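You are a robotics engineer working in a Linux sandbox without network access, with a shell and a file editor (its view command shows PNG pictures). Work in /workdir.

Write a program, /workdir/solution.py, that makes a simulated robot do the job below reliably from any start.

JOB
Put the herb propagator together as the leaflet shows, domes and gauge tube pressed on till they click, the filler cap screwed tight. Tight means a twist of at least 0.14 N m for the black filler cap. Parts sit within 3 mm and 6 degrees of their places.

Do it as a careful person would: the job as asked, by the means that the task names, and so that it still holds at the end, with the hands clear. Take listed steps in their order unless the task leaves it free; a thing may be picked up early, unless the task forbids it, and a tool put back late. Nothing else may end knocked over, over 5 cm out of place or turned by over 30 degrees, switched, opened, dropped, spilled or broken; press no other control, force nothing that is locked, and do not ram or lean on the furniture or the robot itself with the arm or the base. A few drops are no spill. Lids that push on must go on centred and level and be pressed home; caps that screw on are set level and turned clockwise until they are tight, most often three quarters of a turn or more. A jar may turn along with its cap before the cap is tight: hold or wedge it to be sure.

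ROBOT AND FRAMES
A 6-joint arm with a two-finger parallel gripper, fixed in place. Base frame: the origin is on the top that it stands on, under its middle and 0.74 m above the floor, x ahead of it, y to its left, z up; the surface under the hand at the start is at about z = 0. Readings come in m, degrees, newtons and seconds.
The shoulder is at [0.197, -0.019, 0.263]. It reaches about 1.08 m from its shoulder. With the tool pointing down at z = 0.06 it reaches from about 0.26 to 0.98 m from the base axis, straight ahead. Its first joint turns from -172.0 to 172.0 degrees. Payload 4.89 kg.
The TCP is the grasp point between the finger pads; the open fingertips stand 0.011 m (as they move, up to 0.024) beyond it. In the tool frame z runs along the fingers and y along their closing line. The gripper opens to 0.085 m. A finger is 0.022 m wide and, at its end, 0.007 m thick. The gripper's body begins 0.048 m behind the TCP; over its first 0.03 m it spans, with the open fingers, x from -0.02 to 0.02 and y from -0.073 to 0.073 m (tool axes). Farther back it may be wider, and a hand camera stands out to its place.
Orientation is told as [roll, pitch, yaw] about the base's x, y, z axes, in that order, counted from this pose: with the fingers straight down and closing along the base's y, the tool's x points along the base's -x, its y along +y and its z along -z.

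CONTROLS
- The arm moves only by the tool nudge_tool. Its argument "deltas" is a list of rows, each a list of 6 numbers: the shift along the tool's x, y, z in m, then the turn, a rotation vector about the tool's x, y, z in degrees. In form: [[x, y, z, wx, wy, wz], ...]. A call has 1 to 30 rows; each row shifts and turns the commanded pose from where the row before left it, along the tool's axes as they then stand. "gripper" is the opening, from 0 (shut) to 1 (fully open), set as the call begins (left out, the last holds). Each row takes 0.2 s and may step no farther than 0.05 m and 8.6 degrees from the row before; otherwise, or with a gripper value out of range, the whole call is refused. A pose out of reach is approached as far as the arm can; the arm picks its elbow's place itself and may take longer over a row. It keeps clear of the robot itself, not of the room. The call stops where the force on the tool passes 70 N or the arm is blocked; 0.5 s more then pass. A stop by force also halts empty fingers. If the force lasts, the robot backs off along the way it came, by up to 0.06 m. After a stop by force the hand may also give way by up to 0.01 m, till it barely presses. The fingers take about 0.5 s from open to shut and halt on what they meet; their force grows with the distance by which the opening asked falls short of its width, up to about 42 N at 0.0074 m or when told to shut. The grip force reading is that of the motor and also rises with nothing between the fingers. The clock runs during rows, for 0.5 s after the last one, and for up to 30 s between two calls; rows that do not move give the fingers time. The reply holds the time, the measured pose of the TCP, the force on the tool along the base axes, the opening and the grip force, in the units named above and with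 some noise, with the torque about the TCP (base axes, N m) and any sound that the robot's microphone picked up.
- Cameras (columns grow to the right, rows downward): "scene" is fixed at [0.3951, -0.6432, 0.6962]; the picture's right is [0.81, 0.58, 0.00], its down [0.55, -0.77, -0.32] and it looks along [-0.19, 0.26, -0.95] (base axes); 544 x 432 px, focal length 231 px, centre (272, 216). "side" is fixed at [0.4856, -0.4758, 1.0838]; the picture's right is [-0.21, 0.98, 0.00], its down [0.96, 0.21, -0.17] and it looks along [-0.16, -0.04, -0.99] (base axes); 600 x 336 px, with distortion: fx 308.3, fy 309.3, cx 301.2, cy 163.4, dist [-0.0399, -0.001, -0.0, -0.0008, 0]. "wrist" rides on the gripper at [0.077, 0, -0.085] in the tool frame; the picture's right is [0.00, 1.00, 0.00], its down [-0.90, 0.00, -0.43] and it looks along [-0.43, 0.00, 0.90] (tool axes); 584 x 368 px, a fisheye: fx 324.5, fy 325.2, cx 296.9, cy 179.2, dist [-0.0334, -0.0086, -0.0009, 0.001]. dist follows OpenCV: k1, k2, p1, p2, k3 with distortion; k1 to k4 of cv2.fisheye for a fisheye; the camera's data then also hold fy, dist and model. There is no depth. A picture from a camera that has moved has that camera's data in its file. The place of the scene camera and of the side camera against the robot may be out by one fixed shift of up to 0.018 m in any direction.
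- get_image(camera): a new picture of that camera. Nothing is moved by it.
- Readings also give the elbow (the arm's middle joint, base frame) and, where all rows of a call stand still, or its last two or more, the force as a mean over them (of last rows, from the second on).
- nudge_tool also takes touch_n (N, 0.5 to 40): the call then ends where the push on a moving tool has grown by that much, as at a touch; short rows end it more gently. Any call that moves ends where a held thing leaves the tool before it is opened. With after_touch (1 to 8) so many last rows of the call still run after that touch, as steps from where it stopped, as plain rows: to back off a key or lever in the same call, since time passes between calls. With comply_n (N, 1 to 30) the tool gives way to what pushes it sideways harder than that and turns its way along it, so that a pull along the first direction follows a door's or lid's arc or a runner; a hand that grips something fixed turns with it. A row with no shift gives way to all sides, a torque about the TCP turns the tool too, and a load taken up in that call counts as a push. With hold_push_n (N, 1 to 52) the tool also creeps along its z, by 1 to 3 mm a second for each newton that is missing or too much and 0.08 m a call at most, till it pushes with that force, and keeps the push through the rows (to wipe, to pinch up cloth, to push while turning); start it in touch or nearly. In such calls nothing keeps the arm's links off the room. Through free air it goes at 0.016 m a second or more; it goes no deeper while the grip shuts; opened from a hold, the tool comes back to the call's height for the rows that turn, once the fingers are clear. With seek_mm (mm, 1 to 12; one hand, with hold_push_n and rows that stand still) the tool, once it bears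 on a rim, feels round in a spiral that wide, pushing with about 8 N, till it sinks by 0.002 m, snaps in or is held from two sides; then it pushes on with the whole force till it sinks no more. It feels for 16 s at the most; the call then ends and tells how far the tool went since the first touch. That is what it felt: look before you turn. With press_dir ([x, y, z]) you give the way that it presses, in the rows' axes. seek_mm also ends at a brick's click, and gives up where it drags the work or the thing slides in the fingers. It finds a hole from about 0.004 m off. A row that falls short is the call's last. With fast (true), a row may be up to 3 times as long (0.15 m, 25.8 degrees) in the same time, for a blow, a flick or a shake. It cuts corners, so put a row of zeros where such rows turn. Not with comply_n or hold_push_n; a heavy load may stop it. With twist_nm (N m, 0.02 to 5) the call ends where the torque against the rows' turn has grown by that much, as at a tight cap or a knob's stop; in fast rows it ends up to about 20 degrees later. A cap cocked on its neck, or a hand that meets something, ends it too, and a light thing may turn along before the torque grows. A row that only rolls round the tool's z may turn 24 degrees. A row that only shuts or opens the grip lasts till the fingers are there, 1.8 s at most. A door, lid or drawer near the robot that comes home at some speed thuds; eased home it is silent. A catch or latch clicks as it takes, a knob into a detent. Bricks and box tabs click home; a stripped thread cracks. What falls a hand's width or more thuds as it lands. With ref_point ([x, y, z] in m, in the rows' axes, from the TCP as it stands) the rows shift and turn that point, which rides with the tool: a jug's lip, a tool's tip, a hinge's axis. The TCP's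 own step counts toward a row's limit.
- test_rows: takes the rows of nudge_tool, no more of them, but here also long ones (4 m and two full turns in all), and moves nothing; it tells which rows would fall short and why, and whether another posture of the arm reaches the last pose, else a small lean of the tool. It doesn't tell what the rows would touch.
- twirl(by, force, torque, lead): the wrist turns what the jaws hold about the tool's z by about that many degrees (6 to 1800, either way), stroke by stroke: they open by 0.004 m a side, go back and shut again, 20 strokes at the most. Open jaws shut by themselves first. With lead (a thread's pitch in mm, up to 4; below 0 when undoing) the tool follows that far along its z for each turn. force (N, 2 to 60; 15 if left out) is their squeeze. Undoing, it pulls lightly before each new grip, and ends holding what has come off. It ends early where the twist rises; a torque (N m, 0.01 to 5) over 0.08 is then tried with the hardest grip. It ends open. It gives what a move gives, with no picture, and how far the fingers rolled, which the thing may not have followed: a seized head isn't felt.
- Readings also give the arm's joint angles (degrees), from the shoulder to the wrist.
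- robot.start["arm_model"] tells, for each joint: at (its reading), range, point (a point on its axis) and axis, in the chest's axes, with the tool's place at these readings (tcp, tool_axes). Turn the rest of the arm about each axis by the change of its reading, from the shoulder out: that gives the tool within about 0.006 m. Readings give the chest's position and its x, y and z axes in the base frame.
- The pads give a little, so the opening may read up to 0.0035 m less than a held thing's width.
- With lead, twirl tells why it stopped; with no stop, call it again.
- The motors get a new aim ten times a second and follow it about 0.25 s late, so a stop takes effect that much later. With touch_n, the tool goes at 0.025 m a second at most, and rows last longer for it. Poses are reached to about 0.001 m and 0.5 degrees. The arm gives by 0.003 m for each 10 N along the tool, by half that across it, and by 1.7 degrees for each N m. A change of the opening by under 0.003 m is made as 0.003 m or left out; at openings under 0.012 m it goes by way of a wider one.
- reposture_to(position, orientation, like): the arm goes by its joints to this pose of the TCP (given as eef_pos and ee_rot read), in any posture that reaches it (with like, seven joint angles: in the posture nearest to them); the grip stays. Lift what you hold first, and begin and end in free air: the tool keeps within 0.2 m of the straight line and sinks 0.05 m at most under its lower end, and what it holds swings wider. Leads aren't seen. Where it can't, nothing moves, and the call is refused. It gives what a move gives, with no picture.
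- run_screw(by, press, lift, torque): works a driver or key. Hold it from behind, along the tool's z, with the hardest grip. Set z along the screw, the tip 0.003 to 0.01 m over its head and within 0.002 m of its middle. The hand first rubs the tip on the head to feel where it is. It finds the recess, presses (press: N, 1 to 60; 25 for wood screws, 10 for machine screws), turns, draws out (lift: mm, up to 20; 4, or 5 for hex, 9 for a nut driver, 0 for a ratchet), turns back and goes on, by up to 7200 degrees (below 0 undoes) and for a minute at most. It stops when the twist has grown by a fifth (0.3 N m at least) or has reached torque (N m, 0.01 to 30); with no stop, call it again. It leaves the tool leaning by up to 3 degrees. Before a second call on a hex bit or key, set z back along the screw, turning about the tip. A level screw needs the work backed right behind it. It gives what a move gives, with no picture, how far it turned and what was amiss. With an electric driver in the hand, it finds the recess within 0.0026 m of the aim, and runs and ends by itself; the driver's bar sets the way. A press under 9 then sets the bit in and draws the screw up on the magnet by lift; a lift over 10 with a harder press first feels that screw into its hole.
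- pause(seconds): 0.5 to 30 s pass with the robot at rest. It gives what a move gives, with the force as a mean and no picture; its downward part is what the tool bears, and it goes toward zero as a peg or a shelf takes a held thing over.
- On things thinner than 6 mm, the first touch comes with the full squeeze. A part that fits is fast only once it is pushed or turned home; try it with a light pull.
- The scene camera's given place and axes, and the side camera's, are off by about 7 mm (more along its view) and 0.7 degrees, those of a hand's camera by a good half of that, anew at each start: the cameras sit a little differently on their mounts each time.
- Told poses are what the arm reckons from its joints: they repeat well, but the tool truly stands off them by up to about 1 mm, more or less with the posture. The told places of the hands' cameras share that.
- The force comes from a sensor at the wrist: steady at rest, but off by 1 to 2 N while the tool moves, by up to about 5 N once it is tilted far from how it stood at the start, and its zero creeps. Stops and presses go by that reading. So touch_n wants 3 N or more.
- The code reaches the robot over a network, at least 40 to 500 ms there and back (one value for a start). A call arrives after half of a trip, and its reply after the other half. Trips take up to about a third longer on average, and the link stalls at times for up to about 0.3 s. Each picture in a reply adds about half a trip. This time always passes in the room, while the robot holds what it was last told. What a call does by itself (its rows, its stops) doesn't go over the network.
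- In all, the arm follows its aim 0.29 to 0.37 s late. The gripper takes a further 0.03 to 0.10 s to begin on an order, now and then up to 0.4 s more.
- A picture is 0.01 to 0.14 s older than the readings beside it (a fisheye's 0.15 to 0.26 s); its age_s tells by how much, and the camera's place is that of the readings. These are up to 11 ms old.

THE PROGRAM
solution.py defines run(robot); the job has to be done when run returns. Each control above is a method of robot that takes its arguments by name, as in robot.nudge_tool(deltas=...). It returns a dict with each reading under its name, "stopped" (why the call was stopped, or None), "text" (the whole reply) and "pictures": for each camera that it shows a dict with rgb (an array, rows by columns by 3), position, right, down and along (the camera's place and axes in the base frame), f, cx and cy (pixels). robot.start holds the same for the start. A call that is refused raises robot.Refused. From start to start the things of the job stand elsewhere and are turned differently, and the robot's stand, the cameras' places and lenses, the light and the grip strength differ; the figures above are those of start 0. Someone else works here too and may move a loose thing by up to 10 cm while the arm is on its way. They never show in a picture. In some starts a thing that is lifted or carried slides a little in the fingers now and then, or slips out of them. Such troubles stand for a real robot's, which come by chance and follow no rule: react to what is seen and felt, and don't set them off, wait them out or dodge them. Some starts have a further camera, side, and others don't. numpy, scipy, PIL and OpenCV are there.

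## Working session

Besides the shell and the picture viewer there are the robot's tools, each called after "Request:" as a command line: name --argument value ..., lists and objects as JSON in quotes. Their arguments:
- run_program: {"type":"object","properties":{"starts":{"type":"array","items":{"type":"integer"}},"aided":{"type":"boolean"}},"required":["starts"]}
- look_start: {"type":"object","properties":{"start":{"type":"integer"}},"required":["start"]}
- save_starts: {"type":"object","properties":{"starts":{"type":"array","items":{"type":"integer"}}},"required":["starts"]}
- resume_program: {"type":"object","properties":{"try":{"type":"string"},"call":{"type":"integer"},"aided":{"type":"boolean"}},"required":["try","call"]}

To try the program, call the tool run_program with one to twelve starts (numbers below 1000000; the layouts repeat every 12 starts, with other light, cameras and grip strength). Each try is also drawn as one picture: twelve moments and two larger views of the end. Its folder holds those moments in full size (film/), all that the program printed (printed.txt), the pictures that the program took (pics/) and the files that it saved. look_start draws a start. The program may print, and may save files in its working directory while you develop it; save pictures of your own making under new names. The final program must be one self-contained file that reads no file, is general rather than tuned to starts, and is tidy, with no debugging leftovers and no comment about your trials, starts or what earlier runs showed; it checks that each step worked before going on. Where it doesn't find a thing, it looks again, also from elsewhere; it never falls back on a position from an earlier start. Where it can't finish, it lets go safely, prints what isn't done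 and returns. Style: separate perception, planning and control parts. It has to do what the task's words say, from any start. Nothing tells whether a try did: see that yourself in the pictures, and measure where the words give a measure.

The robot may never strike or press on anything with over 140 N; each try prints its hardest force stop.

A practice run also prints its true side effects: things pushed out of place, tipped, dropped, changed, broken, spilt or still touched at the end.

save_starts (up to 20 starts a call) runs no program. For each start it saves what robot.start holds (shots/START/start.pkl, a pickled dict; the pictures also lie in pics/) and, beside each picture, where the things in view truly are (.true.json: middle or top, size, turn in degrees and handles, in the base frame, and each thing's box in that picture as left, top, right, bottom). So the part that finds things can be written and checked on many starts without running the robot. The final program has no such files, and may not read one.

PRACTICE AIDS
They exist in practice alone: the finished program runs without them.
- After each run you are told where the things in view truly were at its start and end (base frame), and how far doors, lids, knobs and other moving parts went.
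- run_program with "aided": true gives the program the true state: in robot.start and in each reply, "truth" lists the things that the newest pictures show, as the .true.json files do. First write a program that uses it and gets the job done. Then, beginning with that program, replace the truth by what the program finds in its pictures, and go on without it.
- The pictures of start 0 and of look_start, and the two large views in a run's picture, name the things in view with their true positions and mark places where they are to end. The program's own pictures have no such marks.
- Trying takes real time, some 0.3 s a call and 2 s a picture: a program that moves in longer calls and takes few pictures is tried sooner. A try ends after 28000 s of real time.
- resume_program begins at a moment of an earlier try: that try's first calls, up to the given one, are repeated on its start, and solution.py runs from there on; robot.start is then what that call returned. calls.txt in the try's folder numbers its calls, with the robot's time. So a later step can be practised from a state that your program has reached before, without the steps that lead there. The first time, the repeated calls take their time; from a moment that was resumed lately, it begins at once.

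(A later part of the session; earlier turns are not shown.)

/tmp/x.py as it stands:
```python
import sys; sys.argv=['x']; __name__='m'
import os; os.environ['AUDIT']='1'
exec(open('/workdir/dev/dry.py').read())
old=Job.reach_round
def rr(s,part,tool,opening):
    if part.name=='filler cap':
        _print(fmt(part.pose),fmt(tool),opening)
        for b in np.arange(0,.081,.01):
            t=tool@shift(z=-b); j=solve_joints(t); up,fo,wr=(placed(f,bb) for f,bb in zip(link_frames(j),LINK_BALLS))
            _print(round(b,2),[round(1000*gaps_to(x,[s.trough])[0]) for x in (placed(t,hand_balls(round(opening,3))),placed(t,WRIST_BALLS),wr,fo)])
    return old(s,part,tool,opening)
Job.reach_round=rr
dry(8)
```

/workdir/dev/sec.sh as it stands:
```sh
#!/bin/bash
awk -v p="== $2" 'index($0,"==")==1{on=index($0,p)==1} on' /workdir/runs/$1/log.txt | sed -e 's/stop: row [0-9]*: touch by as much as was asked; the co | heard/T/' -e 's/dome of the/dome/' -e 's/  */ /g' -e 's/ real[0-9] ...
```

Request:
run_program --starts '[167,168,169,170,171,172,173,174,175,176,177,178]'

```text
start 167: the program ran to its end; ended at 862 s after 415 calls; force stops 0; side effects: none; picture: runs/062_start167/film.png
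truly, at the start (base frame, m): green herb trough middle [0.324, -0.514, 0.035], turned 91.0 degrees; felt wick bar middle [0.047, -0.821, 0.009], turned 180.0 degrees; red float middle [0.414, -0.26, 0.034], turned 14.0 degrees; cream pot deck middle [0.195, -0.532, 0.01], turned 97.0 degrees; orange basil pot middle [0.507, -0.641, 0.033], turned 24.0 degrees; yellow thyme pot middle [0.417, -0.827, 0.033], turned -127.0 degrees; blue mint pot middle [0.243, -0.76, 0.033], turned -128.0 degrees; clear dome middle [0.344, -0.223, 0.031], turned -3.0 degrees; clear dome middle [0.239, -0.294, 0.031], turned -88.0 degrees; clear dome middle [0.338, -0.133, 0.031], turned 143.0 degrees; clear gauge tube middle [0.178, -0.161, 0.013], turned 62.0 degrees; black filler cap middle [0.165, -0.282, 0.008], turned 48.0 degrees; herb propagator leaflet middle [-0.06, -0.471, 0.133], turned 92.0 degrees
truly, at the end (base frame, m): green herb trough middle [0.324, -0.515, 0.035], turned 91.0 degrees; felt wick bar middle [0.324, -0.515, 0.015], turned -89.0 degrees; red float middle [0.322, -0.38, 0.04], turned -16.0 degrees; cream pot deck middle [0.324, -0.486, 0.056], turned 91.0 degrees; orange basil pot middle [0.325, -0.587, 0.058], turned -108.0 degrees; yellow thyme pot middle [0.324, -0.516, 0.058], turned -126.0 degrees; blue mint pot middle [0.323, -0.444, 0.058], turned -108.0 degrees; clear dome middle [0.325, -0.587, 0.103], turned -17.0 degrees; clear dome middle [0.324, -0.516, 0.103], turned -87.0 degrees; clear dome middle [0.323, -0.444, 0.103], turned 114.0 degrees; clear gauge tube middle [0.322, -0.38, 0.076], turned -139.0 degrees; black filler cap middle [0.326, -0.655, 0.065], turned -98.0 degrees; herb propagator leaflet middle [-0.06, -0.471,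 0.133], turned 92.0 degrees
gauge tube: it is not seen where it was
orange pot: the arm stopped on its way (stopped in row 6: the held thing left the tool; the commanded pose is now the measured one)
The propagator is put together.

start 168: the program ran to its end; ended at 784 s after 400 calls; force stops 0; side effects: none; picture: runs/062_start168/film.png
truly, at the start (base frame, m): green herb trough middle [0.265, -0.516, 0.035], turned 87.0 degrees; felt wick bar middle [0.228, -0.814, 0.009], turned 167.0 degrees; red float middle [0.124, -0.383, 0.034], turned 24.0 degrees; cream pot deck middle [0.117, -0.559, 0.01], turned 90.0 degrees; orange basil pot middle [0.008, -0.771, 0.033], turned 15.0 degrees; yellow thyme pot middle [0.285, -0.979, 0.033], turned 28.0 degrees; blue mint pot middle [0.462, -0.504, 0.033], turned -136.0 degrees; clear dome middle [0.195, -0.145, 0.031], turned 65.0 degrees; clear dome middle [0.455, -0.356, 0.031], turned -132.0 degrees; clear dome middle [0.262, -0.253, 0.031], turned -21.0 degrees; clear gauge tube middle [0.156, -0.321, 0.013], turned 154.0 degrees; black filler cap middle [0.32, -0.159, 0.008], turned 34.0 degrees
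truly, at the end (base frame, m): green herb trough middle [0.264, -0.516, 0.035], turned 87.0 degrees; felt wick bar middle [0.264, -0.515, 0.015], turned 87.0 degrees; red float middle [0.271, -0.38, 0.04], turned 37.0 degrees; cream pot deck middle [0.266, -0.487, 0.056], turned 87.0 degrees; orange basil pot middle [0.261, -0.587, 0.058], turned -47.0 degrees; yellow thyme pot middle [0.265, -0.516, 0.058], turned 25.0 degrees; blue mint pot middle [0.269, -0.443, 0.058], turned -154.0 degrees; clear dome middle [0.269, -0.443, 0.103], turned 32.0 degrees; clear dome middle [0.265, -0.516, 0.103], turned -150.0 degrees; clear dome middle [0.261, -0.587, 0.103], turned -24.0 degrees; clear gauge tube middle [0.271, -0.38, 0.076], turned 84.0 degrees; black filler cap middle [0.257, -0.656, 0.065], turned -163.0 degrees; herb propagator leaflet middle [-0.065, -0.505, 0.133], turned 92.0 degrees
wick bar: it is not seen where it was
The propagator is put together.

start 169: the program ran to its end; ended at 751 s after 414 calls; force stops 0; side effects: none; picture: runs/062_start169/film.png
truly, at the start (base frame, m): green herb trough middle [0.569, -0.219, 0.035], turned 179.0 degrees; felt wick bar middle [0.874, -0.412, 0.009], turned -84.0 degrees; red float middle [0.247, -0.036, 0.034], turned 143.0 degrees; cream pot deck middle [0.594, -0.361, 0.01], turned -9.0 degrees; orange basil pot middle [0.736, 0.019, 0.033], turned 166.0 degrees; yellow thyme pot middle [0.583, -0.036, 0.033], turned 55.0 degrees; blue mint pot middle [0.808, -0.243, 0.033], turned -23.0 degrees; clear dome middle [0.303, -0.215, 0.031], turned 91.0 degrees; clear dome middle [0.204, -0.202, 0.031], turned -34.0 degrees; clear dome middle [0.176, -0.371, 0.031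], turned 80.0 degrees; clear gauge tube middle [0.342, -0.333, 0.013], turned -75.0 degrees; black filler cap middle [0.328, -0.137, 0.008], turned -74.0 degrees; herb propagator leaflet middle [0.52, -0.564, 0.133], turned -180.0 degrees
truly, at the end (base frame, m): green herb trough middle [0.569, -0.219, 0.035], turned 179.0 degrees; felt wick bar middle [0.569, -0.219, 0.015], turned -1.0 degrees; red float middle [0.436, -0.216, 0.04], turned -157.0 degrees; cream pot deck middle [0.541, -0.218, 0.056], turned 179.0 degrees; orange basil pot middle [0.642, -0.22, 0.058], turned 150.0 degrees; yellow thyme pot middle [0.57, -0.219, 0.058], turned 39.0 degrees; blue mint pot middle [0.498, -0.217, 0.058], turned -39.0 degrees; clear dome middle [0.57, -0.219, 0.103], turned 120.0 degrees; clear dome middle [0.642, -0.22, 0.103], turned -21.0 degrees; clear dome middle [0.498, -0.217, 0.103], turned 123.0 degrees; clear gauge tube middle [0.434, -0.216, 0.076], turned 117.0 degrees; black filler cap middle [0.709, -0.221, 0.065], turned 139.0 degrees; herb propagator leaflet middle [0.52, -0.564, 0.133], turned -180.0 degrees
The propagator is put together.

start 170: the program ran to its end; ended at 834 s after 381 calls; force stops 0; side effects: none; picture: runs/062_start170/film.png
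truly, at the start (base frame, m): green herb trough middle [0.145, 0.555, 0.035], turned 88.0 degrees; felt wick bar middle [-0.041, 0.275, 0.009], turned 102.0 degrees; red float middle [0.093, 0.773, 0.034], turned 158.0 degrees; cream pot deck middle [0.006, 0.531, 0.01], turned 80.0 degrees; orange basil pot middle [0.183, 0.298, 0.033], turned 104.0 degrees; yellow thyme pot middle [0.247, 0.161, 0.033], turned -100.0 degrees; blue mint pot middle [0.314, 0.408, 0.033], turned 93.0 degrees; clear dome middle [0.012, 0.804, 0.031], turned 168.0 degrees; clear dome middle [0.248, 0.696, 0.031], turned 177.0 degrees; clear dome middle [0.3, 0.601, 0.031], turned 100.0 degrees; clear gauge tube middle [0.092, 0.945, 0.013], turned -1.0 degrees; black filler cap middle [0.277, 0.777, 0.008], turned -114.0 degrees
truly, at the end (base frame, m): green herb trough middle [0.144, 0.554, 0.035], turned 88.0 degrees; felt wick bar middle [0.144, 0.553, 0.015], turned 88.0 degrees; red float middle [0.148, 0.688, 0.04], turned 170.0 degrees; cream pot deck middle [0.145, 0.583, 0.056], turned 88.0 degrees; orange basil pot middle [0.142, 0.482, 0.058], turned 117.0 degrees; yellow thyme pot middle [0.144, 0.554, 0.058], turned -72.0 degrees; blue mint pot middle [0.147, 0.627, 0.058], turned 121.0 degrees; clear dome middle [0.142, 0.482, 0.103], turned 137.0 degrees; clear dome middle [0.147, 0.627, 0.103], turned -169.0 degrees; clear dome middle [0.144, 0.554, 0.103], turned 113.0 degrees; clear gauge tube middle [0.149, 0.689, 0.076], turned 40.0 degrees; black filler cap middle [0.139, 0.414, 0.065], turned 67.0 degrees; herb propagator leaflet middle [-0.211, 0.619, 0.133], turned 91.0 degrees
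The propagator is put together.

start 171: the program ran to its end; ended at 760 s after 376 calls; force stops 0; side effects: none; picture: runs/062_start171/film.png
truly, at the start (base frame, m): green herb trough middle [0.394, -0.462, 0.035], turned 172.0 degrees; felt wick bar middle [0.276, -0.853, 0.009], turned -163.0 degrees; red float middle [0.342, -0.167, 0.034], turned -95.0 degrees; cream pot deck middle [0.132, -0.387, 0.01], turned -83.0 degrees; orange basil pot middle [0.154, -0.707, 0.033], turned -4.0 degrees; yellow thyme pot middle [0.375, -0.715, 0.033], turned -101.0 degrees; blue mint pot middle [0.31, -0.604, 0.033], turned 123.0 degrees; clear dome middle [0.3, -0.073, 0.031], turned 144.0 degrees; clear dome middle [0.481, -0.321, 0.031], turned -126.0 degrees; clear dome middle [0.382, -0.306, 0.031], turned 120.0 degrees; clear gauge tube middle [0.282, -0.183, 0.013], turned -6.0 degrees; black filler cap middle [0.243, -0.323, 0.008], turned 35.0 degrees
truly, at the end (base frame, m): green herb trough middle [0.394, -0.462, 0.035], turned 172.0 degrees; felt wick bar middle [0.395, -0.461, 0.015], turned -8.0 degrees; red float middle [0.26, -0.443, 0.04], turned -132.0 degrees; cream pot deck middle [0.367, -0.458, 0.056], turned 172.0 degrees; orange basil pot middle [0.467, -0.473, 0.058], turned 13.0 degrees; yellow thyme pot middle [0.396, -0.462, 0.058], turned -94.0 degrees; blue mint pot middle [0.325, -0.452, 0.058], turned 129.0 degrees; clear dome middle [0.325, -0.452, 0.103], turned 89.0 degrees; clear dome middle [0.396, -0.462, 0.103], turned -149.0 degrees; clear dome middle [0.467, -0.473, 0.103], turned 112.0 degrees; clear gauge tube middle [0.261, -0.443, 0.076], turned 83.0 degrees; black filler cap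 middle [0.533, -0.481, 0.065], turned -122.0 degrees; herb propagator leaflet middle [-0.064, -0.47, 0.133], turned 90.0 degrees
The propagator is put together.

start 172: the program ran to its end; ended at 782 s after 425 calls; force stops 0; side effects: none; picture: runs/062_start172/film.png
truly, at the start (base frame, m): green herb trough middle [0.551, -0.138, 0.035], turned -179.0 degrees; felt wick bar middle [0.86, -0.349, 0.009], turned 143.0 degrees; red float middle [0.282, -0.131, 0.034], turned -116.0 degrees; cream pot deck middle [0.52, -0.258, 0.01], turned 179.0 degrees; orange basil pot middle [0.787, -0.178, 0.033], turned 57.0 degrees; yellow thyme pot middle [0.934, -0.074, 0.033], turned -123.0 degrees; blue mint pot middle [0.642, 0.07, 0.033], turned -4.0 degrees; clear dome middle [0.355, 0.049, 0.031], turned -123.0 degrees; clear dome middle [0.075, -0.251, 0.031], turned 74.0 degrees; clear dome middle [0.571, -0.027, 0.031], turned -86.0 degrees; clear gauge tube middle [0.162, -0.142, 0.013], turned 97.0 degrees; black filler cap middle [0.229, -0.025, 0.008], turned 28.0 degrees; herb propagator leaflet middle [0.514, -0.438, 0.133], turned 175.0 degrees
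truly, at the end (base frame, m): green herb trough middle [0.552, -0.138, 0.035], turned -179.0 degrees; felt wick bar middle [0.552, -0.138, 0.015], turned -179.0 degrees; red float middle [0.417, -0.14, 0.04], turned -70.0 degrees; cream pot deck middle [0.525, -0.139, 0.056], turned -179.0 degrees; orange basil pot middle [0.626, -0.138, 0.058], turned 53.0 degrees; yellow thyme pot middle [0.554, -0.139, 0.058], turned -137.0 degrees; blue mint pot middle [0.482, -0.141, 0.058], turned -33.0 degrees; clear dome middle [0.554, -0.139, 0.103], turned -138.0 degrees; clear dome middle [0.482, -0.141, 0.103], turned 104.0 degrees; clear dome middle [0.626, -0.138, 0.103], turned -100.0 degrees; clear gauge tube middle [0.418, -0.141, 0.076], turned -15.0 degrees; black filler cap middle [0.692, -0.136, 0.065], turned -136.0 degrees; herb propagator leaflet middle [0.514, -0.438, 0.133], turned 175.0 degrees
wick bar: it is not seen where it was
The propagator is put together.

start 173: the program ran to its end; ended at 732 s after 384 calls; force stops 0; side effects: none; picture: runs/062_start173/film.png
truly, at the start (base frame, m): green herb trough middle [0.399, -0.625, 0.035], turned 148.0 degrees; felt wick bar middle [0.057, -0.869, 0.009], turned 38.0 degrees; red float middle [0.347, -0.427, 0.034], turned -82.0 degrees; cream pot deck middle [0.126, -0.522, 0.01], turned -103.0 degrees; orange basil pot middle [0.346, -0.818, 0.033], turned -28.0 degrees; yellow thyme pot middle [0.458, -0.928, 0.033], turned 46.0 degrees; blue mint pot middle [0.246, -0.879, 0.033], turned -38.0 degrees; clear dome middle [0.145, -0.289, 0.031], turned -43.0 degrees; clear dome middle [0.445, -0.415, 0.031], turned -172.0 degrees; clear dome middle [0.428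, -0.326, 0.031], turned 107.0 degrees; clear gauge tube middle [0.489, -0.135, 0.013], turned 23.0 degrees; black filler cap middle [0.236, -0.404, 0.008], turned -18.0 degrees
truly, at the end (base frame, m): green herb trough middle [0.399, -0.625, 0.035], turned 148.0 degrees; felt wick bar middle [0.4, -0.625, 0.015], turned 148.0 degrees; red float middle [0.284, -0.552, 0.04], turned -38.0 degrees; cream pot deck middle [0.376, -0.61, 0.056], turned 148.0 degrees; orange basil pot middle [0.461, -0.664, 0.058], turned -15.0 degrees; yellow thyme pot middle [0.4, -0.626, 0.058], turned 45.0 degrees; blue mint pot middle [0.339, -0.588, 0.058], turned -25.0 degrees; clear dome middle [0.339, -0.588, 0.103], turned -15.0 degrees; clear dome middle [0.461, -0.664, 0.103], turned -174.0 degrees; clear dome middle [0.4, -0.626, 0.103], turned 90.0 degrees; clear gauge tube middle [0.285, -0.554, 0.076], turned -79.0 degrees; black filler cap middle [0.518, -0.699, 0.065], turned -169.0 degrees; herb propagator leaflet middle [-0.064, -0.483, 0.133], turned 89.0 degrees
pot deck: it is not seen where it was
The propagator is put together.

start 174: the program ran to its end; ended at 712 s after 359 calls; force stops 0; side effects: none; picture: runs/062_start174/film.png
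truly, at the start (base frame, m): green herb trough middle [0.548, -0.108, 0.035], turned -152.0 degrees; felt wick bar middle [0.778, -0.499, 0.009], turned 82.0 degrees; red float middle [0.3, -0.383, 0.034], turned -127.0 degrees; cream pot deck middle [0.572, -0.34, 0.01], turned -170.0 degrees; orange basil pot middle [0.921, -0.357, 0.033], turned 12.0 degrees; yellow thyme pot middle [0.778, -0.105, 0.033], turned 14.0 degrees; blue mint pot middle [0.897, -0.207, 0.033], turned 112.0 degrees; clear dome middle [0.284, -0.104, 0.031], turned 15.0 degrees; clear dome middle [0.24, -0.297, 0.031], turned -153.0 degrees; clear dome middle [0.142, -0.276, 0.031], turned -44.0 degrees; clear gauge tube middle [0.38, -0.301, 0.013], turned 74.0 degrees; black filler cap middle [0.201, -0.122, 0.008], turned -73.0 degrees; herb propagator leaflet middle [0.52, -0.564, 0.133], turned -180.0 degrees
truly, at the end (base frame, m): green herb trough middle [0.547, -0.108, 0.035], turned -152.0 degrees; felt wick bar middle [0.547, -0.108, 0.015], turned -152.0 degrees; red float middle [0.427, -0.17, 0.04], turned -114.0 degrees; cream pot deck middle [0.523, -0.121, 0.056], turned -152.0 degrees; orange basil pot middle [0.612, -0.074, 0.058], turned 54.0 degrees; yellow thyme pot middle [0.549, -0.108, 0.058], turned -3.0 degrees; blue mint pot middle [0.485, -0.141, 0.058], turned 109.0 degrees; clear dome middle [0.612, -0.074, 0.103], turned 28.0 degrees; clear dome middle [0.549, -0.108, 0.103], turned -110.0 degrees; clear dome middle [0.485, -0.141, 0.103], turned 29.0 degrees; clear gauge tube middle [0.429, -0.17, 0.076], turned 119.0 degrees; black filler cap middle [0.671, -0.042, 0.065], turned 137.0 degrees; herb propagator leaflet middle [0.52, -0.564,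 0.133], turned -180.0 degrees
The propagator is put together.

start 175: the program ran to its end; ended at 737 s after 415 calls; force stops 0; side effects: none; picture: runs/062_start175/film.png
truly, at the start (base frame, m): green herb trough middle [0.259, -0.523, 0.035], turned 91.0 degrees; felt wick bar middle [0.053, -0.847, 0.009], turned -61.0 degrees; red float middle [0.199, -0.295, 0.034], turned -106.0 degrees; cream pot deck middle [0.139, -0.52, 0.01], turned 90.0 degrees; orange basil pot middle [0.368, -0.585, 0.033], turned 84.0 degrees; yellow thyme pot middle [0.168, -0.86, 0.033], turned 111.0 degrees; blue mint pot middle [0.418, -0.851, 0.033], turned -3.0 degrees; clear dome middle [0.292, -0.247, 0.031], turned -136.0 degrees; clear dome middle [0.184, -0.171, 0.031], turned 118.0 degrees; clear dome middle [0.436, -0.393, 0.031], turned -146.0 degrees; clear gauge tube middle [0.524, -0.407, 0.013], turned -104.0 degrees; black filler cap middle [0.109, -0.306, 0.008], turned 169.0 degrees
truly, at the end (base frame, m): green herb trough middle [0.259, -0.523, 0.035], turned 91.0 degrees; felt wick bar middle [0.26, -0.523, 0.015], turned -89.0 degrees; red float middle [0.256, -0.389, 0.04], turned -104.0 degrees; cream pot deck middle [0.258, -0.496, 0.056], turned 91.0 degrees; orange basil pot middle [0.26, -0.597, 0.058], turned 25.0 degrees; yellow thyme pot middle [0.257, -0.525, 0.058], turned 114.0 degrees; blue mint pot middle [0.256, -0.452, 0.058], turned -17.0 degrees; clear dome middle [0.26, -0.597, 0.103], turned -150.0 degrees; clear dome middle [0.256, -0.452, 0.103], turned 59.0 degrees; clear dome middle [0.257, -0.525, 0.103], turned -175.0 degrees; clear gauge tube middle [0.255, -0.389, 0.076], turned -103.0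 degrees; black filler cap middle [0.262, -0.663, 0.065], turned -6.0 degrees; herb propagator leaflet middle [-0.048, -0.51, 0.133], turned 96.0 degrees
The propagator is put together.

start 176: the program ran to its end; ended at 1136 s after 527 calls; force stops 0; side effects: none; picture: runs/062_start176/film.png
truly, at the start (base frame, m): green herb trough middle [0.215, -0.536, 0.035], turned 136.0 degrees; felt wick bar middle [0.36, -0.844, 0.009], turned 98.0 degrees; red float middle [0.198, -0.279, 0.034], turned 39.0 degrees; cream pot deck middle [0.102, -0.605, 0.01], turned 129.0 degrees; orange basil pot middle [0.415, -0.456, 0.033], turned -106.0 degrees; yellow thyme pot middle [0.415, -0.723, 0.033], turned -28.0 degrees; blue mint pot middle [0.499, -0.606, 0.033], turned 159.0 degrees; clear dome middle [-0.142, -0.274, 0.031], turned -43.0 degrees; clear dome middle [0.038, -0.346, 0.031], turned -152.0 degrees; clear dome middle [0.296, -0.39, 0.031], turned -135.0 degrees; clear gauge tube middle [-0.053, -0.461, 0.013], turned -92.0 degrees; black filler cap middle [-0.047, -0.316, 0.008], turned 166.0 degrees; herb propagator leaflet middle [-0.082, -0.678, 0.133], turned 132.0 degrees
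truly, at the end (base frame, m): green herb trough middle [0.216, -0.535, 0.035], turned 136.0 degrees; felt wick bar middle [0.215, -0.535, 0.015], turned 136.0 degrees; red float middle [0.119, -0.442, 0.04], turned 88.0 degrees; cream pot deck middle [0.195, -0.514, 0.056], turned 136.0 degrees; orange basil pot middle [0.268, -0.584, 0.058], turned -135.0 degrees; yellow thyme pot middle [0.217, -0.533, 0.058], turned -42.0 degrees; blue mint pot middle [0.164, -0.485, 0.058], turned 131.0 degrees; clear dome middle [0.164, -0.485, 0.103], turned 3.0 degrees; clear dome middle [0.217, -0.533, 0.103], turned 167.0 degrees; clear dome middle [0.268, -0.584, 0.103], turned -149.0 degrees; clear gauge tube middle [0.118, -0.441, 0.076], turned 3.0 degrees; black filler cap middle [0.317, -0.632, 0.065], turned 91.0 degrees; herb propagator leaflet middle [-0.082, -0.678, 0.133], turned 132.0 degrees
wick bar: it met something above its seat
pot deck: the arm stopped on its way (stopped in row 6: the held thing left the tool; the commanded pose is now the measured one)
The propagator is put together.

start 177: the program ran to its end; ended at 734 s after 376 calls; force stops 0; side effects: none; picture: runs/062_start177/film.png
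truly, at the start (base frame, m): green herb trough middle [0.284, -0.52, 0.035], turned 90.0 degrees; felt wick bar middle [0.048, -0.813, 0.009], turned -167.0 degrees; red float middle [0.173, -0.299, 0.034], turned -130.0 degrees; cream pot deck middle [0.163, -0.594, 0.01], turned 91.0 degrees; orange basil pot middle [0.425, -0.513, 0.033], turned 91.0 degrees; yellow thyme pot middle [0.439, -0.632, 0.033], turned -140.0 degrees; blue mint pot middle [0.287, -0.762, 0.033], turned -110.0 degrees; clear dome middle [0.423, -0.278, 0.031], turned 111.0 degrees; clear dome middle [0.142, -0.386, 0.031], turned -14.0 degrees; clear dome middle [0.402, -0.382, 0.031], turned -104.0 degrees; clear gauge tube middle [0.256, -0.06, 0.013], turned 94.0 degrees; black filler cap middle [0.302, -0.227, 0.008], turned 175.0 degrees; herb propagator leaflet middle [-0.064, -0.52, 0.133], turned 90.0 degrees
truly, at the end (base frame, m): green herb trough middle [0.285, -0.52, 0.035], turned 90.0 degrees; felt wick bar middle [0.285, -0.52, 0.015], turned -90.0 degrees; red float middle [0.283, -0.384, 0.04], turned -129.0 degrees; cream pot deck middle [0.285, -0.49, 0.056], turned 90.0 degrees; orange basil pot middle [0.285, -0.592, 0.058], turned 75.0 degrees; yellow thyme pot middle [0.286, -0.52, 0.058], turned -140.0 degrees; blue mint pot middle [0.285, -0.447, 0.058], turned -95.0 degrees; clear dome middle [0.286, -0.52, 0.103], turned 96.0 degrees; clear dome middle [0.285, -0.592, 0.103], turned 16.0 degrees; clear dome middle [0.285, -0.447, 0.103], turned -118.0 degrees; clear gauge tube middle [0.285, -0.384, 0.076], turned 76.0 degrees; black filler cap middle [0.285, -0.66, 0.065], turned -18.0 degrees; herb propagator leaflet middle [-0.064, -0.52, 0.133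], turned 90.0 degrees
The propagator is put together.

start 178: the program ran to its end; ended at 768 s after 397 calls; force stops 0; side effects: none; picture: runs/062_start178/film.png
truly, at the start (base frame, m): green herb trough middle [0.385, -0.563, 0.035], turned 20.0 degrees; felt wick bar middle [0.154, -0.771, 0.009], turned 86.0 degrees; red float middle [0.242, -0.28, 0.034], turned -169.0 degrees; cream pot deck middle [0.143, -0.46, 0.01], turned 89.0 degrees; orange basil pot middle [0.282, -0.732, 0.033], turned 152.0 degrees; yellow thyme pot middle [0.32, -0.873, 0.033], turned 3.0 degrees; blue mint pot middle [0.41, -0.753, 0.033], turned -2.0 degrees; clear dome middle [0.199, -0.123, 0.031], turned -135.0 degrees; clear dome middle [0.437, -0.398, 0.031], turned -164.0 degrees; clear dome middle [0.413, -0.083, 0.031], turned 77.0 degrees; clear gauge tube middle [0.362, -0.288, 0.013], turned 179.0 degrees; black filler cap middle [0.288, -0.374, 0.008], turned -149.0 degrees; herb propagator leaflet middle [-0.025, -0.465, 0.133], turned 89.0 degrees
truly, at the end (base frame, m): green herb trough middle [0.385, -0.562, 0.035], turned 20.0 degrees; felt wick bar middle [0.385, -0.563, 0.015], turned 20.0 degrees; red float middle [0.512, -0.516, 0.04], turned 177.0 degrees; cream pot deck middle [0.412, -0.553, 0.056], turned 20.0 degrees; orange basil pot middle [0.318, -0.588, 0.058], turned 157.0 degrees; yellow thyme pot middle [0.386, -0.564, 0.058], turned 8.0 degrees; blue mint pot middle [0.454, -0.539, 0.058], turned 18.0 degrees; clear dome middle [0.454, -0.539, 0.103], turned -115.0 degrees; clear dome middle [0.318, -0.588, 0.103], turned 176.0 degrees; clear dome middle [0.386, -0.564, 0.103], turned 36.0 degrees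; clear gauge tube middle [0.513, -0.517, 0.076], turned 139.0 degrees; black filler cap middle [0.254, -0.609, 0.065], turned 22.0 degrees
pot deck: the arm stopped on its way (stopped in row 10: the held thing left the tool; the commanded pose is now the measured one)
dome of the orange pot: it is not seen where it was
The propagator is put together.
```

```bash
cd /workdir; pgrep -fa moved.py; grep -v " OK " /tmp/mvB.txt /tmp/mvC.txt | grep -v "dome of the blue" | head -30; wc -l /tmp/mv*.txt
```

```text
  480 /tmp/mvA.txt
  480 /tmp/mvB.txt
  180 /tmp/mvC.txt
 1140 total
```

```bash
cd /workdir; dev/sec.sh 062_start176 "wick bar" | head -60; cat dev/build.sh; wc -l src/*
```

```text
== wick bar call 25
 look 9 (337.7 -842.1 124.4 | h-179.9 lean0.2) call 27 t70
 search wick bar 0.74 (355.4 -844.0 0.0 | h98.1 lean0.0) 3.6s
 grasp wick bar 0 (355.4 -844.0 32.4 | h98.1 lean0.0) gap9.0
 look 10 (355.0 -844.7 67.9 | h98.0 lean0.3) call 31 t79
 fit wick bar 1 0.12/0.95 >0.80 2.3 0.5 -0.0 
 look 11 (357.1 -843.6 33.1 | h98.0 lean0.3) call 33 t82
 fit wick bar 1 0.96 >0.96 0.2 0.0 -0.0 
 look 12 (357.3 -843.8 34.3 | h98.0 lean0.2) call 36 t86
 fit wick bar 1 0.95 >0.95 -0.4 -0.1 0.0 
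 width 32.0
 look 13 (214.3 -535.5 110.5 | h136.1 lean0.2) call 39 t92
 fit wick bar 1 0.95 >0.95 0.3 0.3 -0.0 0.0 -0.0 -0.1 
 fit trough 1 0.93 >0.93 0.0 0.0 0.0 
 stop: row 9: the held thing left the tool; the comm | heard None (214.4 -535.7 50.6 | h136.1 lean0.2) [0.2, -0.1, 0.0] w0.0
!!! wick bar: it met something above its seat
 look 14 (204.5 -519.6 129.7 | h119.9 lean0.2) call 44 t103
 fit trough 1 0.93 >0.93 -0.1 0.0 -0.0 
 fit wick bar 1 0.95 >0.95 0.4 0.3 0.0 0.0 0.0 0.1 
 grasp wick bar 0 (214.4 -535.3 38.2 | h136.2 lean0.0) gap1.3
 look 15 (214.9 -535.4 73.2 | h136.1 lean0.3) call 48 t111
 fit wick bar 1 0.26/0.95 >0.80 1.4 -1.2 -0.2 
 look 16 (215.2 -536.1 38.2 | h136.1 lean0.3) call 50 t114
 fit wick bar 1 0.96 >0.96 0.0 0.0 0.1 
 look 17 (215.2 -536.1 38.3 | h136.1 lean0.2) call 53 t118
 fit wick bar 1 0.95 >0.95 -0.2 -0.2 -0.0 
 width 33.9
 look 18 (213.2 -535.3 108.5 | h136.1 lean0.3) call 56 t122
 fit wick bar 1 0.95 >0.95 0.2 0.2 -1.0 0.0 -0.0 -0.0 
 fit trough 1 0.93 >0.93 -0.0 -0.0 0.0 
 look 19 (214.1 -534.8 49.1 | h136.1 lean0.3) call 59 t128
 fit wick bar 1 0.95 >0.95 -0.1 -0.1 -0.6 -0.0 -0.0 -0.0 
 fit trough 1 0.95 >0.95 0.0 0.0 -0.1 
 T None (214.0 -535.9 40.7 | h136.1 lean0.2) [0.1, -0.4, 0.9] w32.0
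 bears at 0.8
 look 20 (212.9 -536.0 121.3 | h136.1 lean0.3) call 67 t144
 fit trough 1 0.95 >0.95 0.1 0.1 -0.0 
 fit wick bar 1 0.75/0.95 >0.80 -1.1 0.3 0.2 
#!/bin/bash
cd /workdir; cat src/[1-6]_*.py > solution.py
for x in "$@"; do cat dev/$x.py >> solution.py; done
python3 -m py_compile solution.py && rm -rf __pycache__
   174 src/1_geometry.py
   204 src/2_models.py
   696 src/3_perception.py
   555 src/4_planning.py
   104 src/5_control.py
   543 src/6_job.py
  2276 total
```

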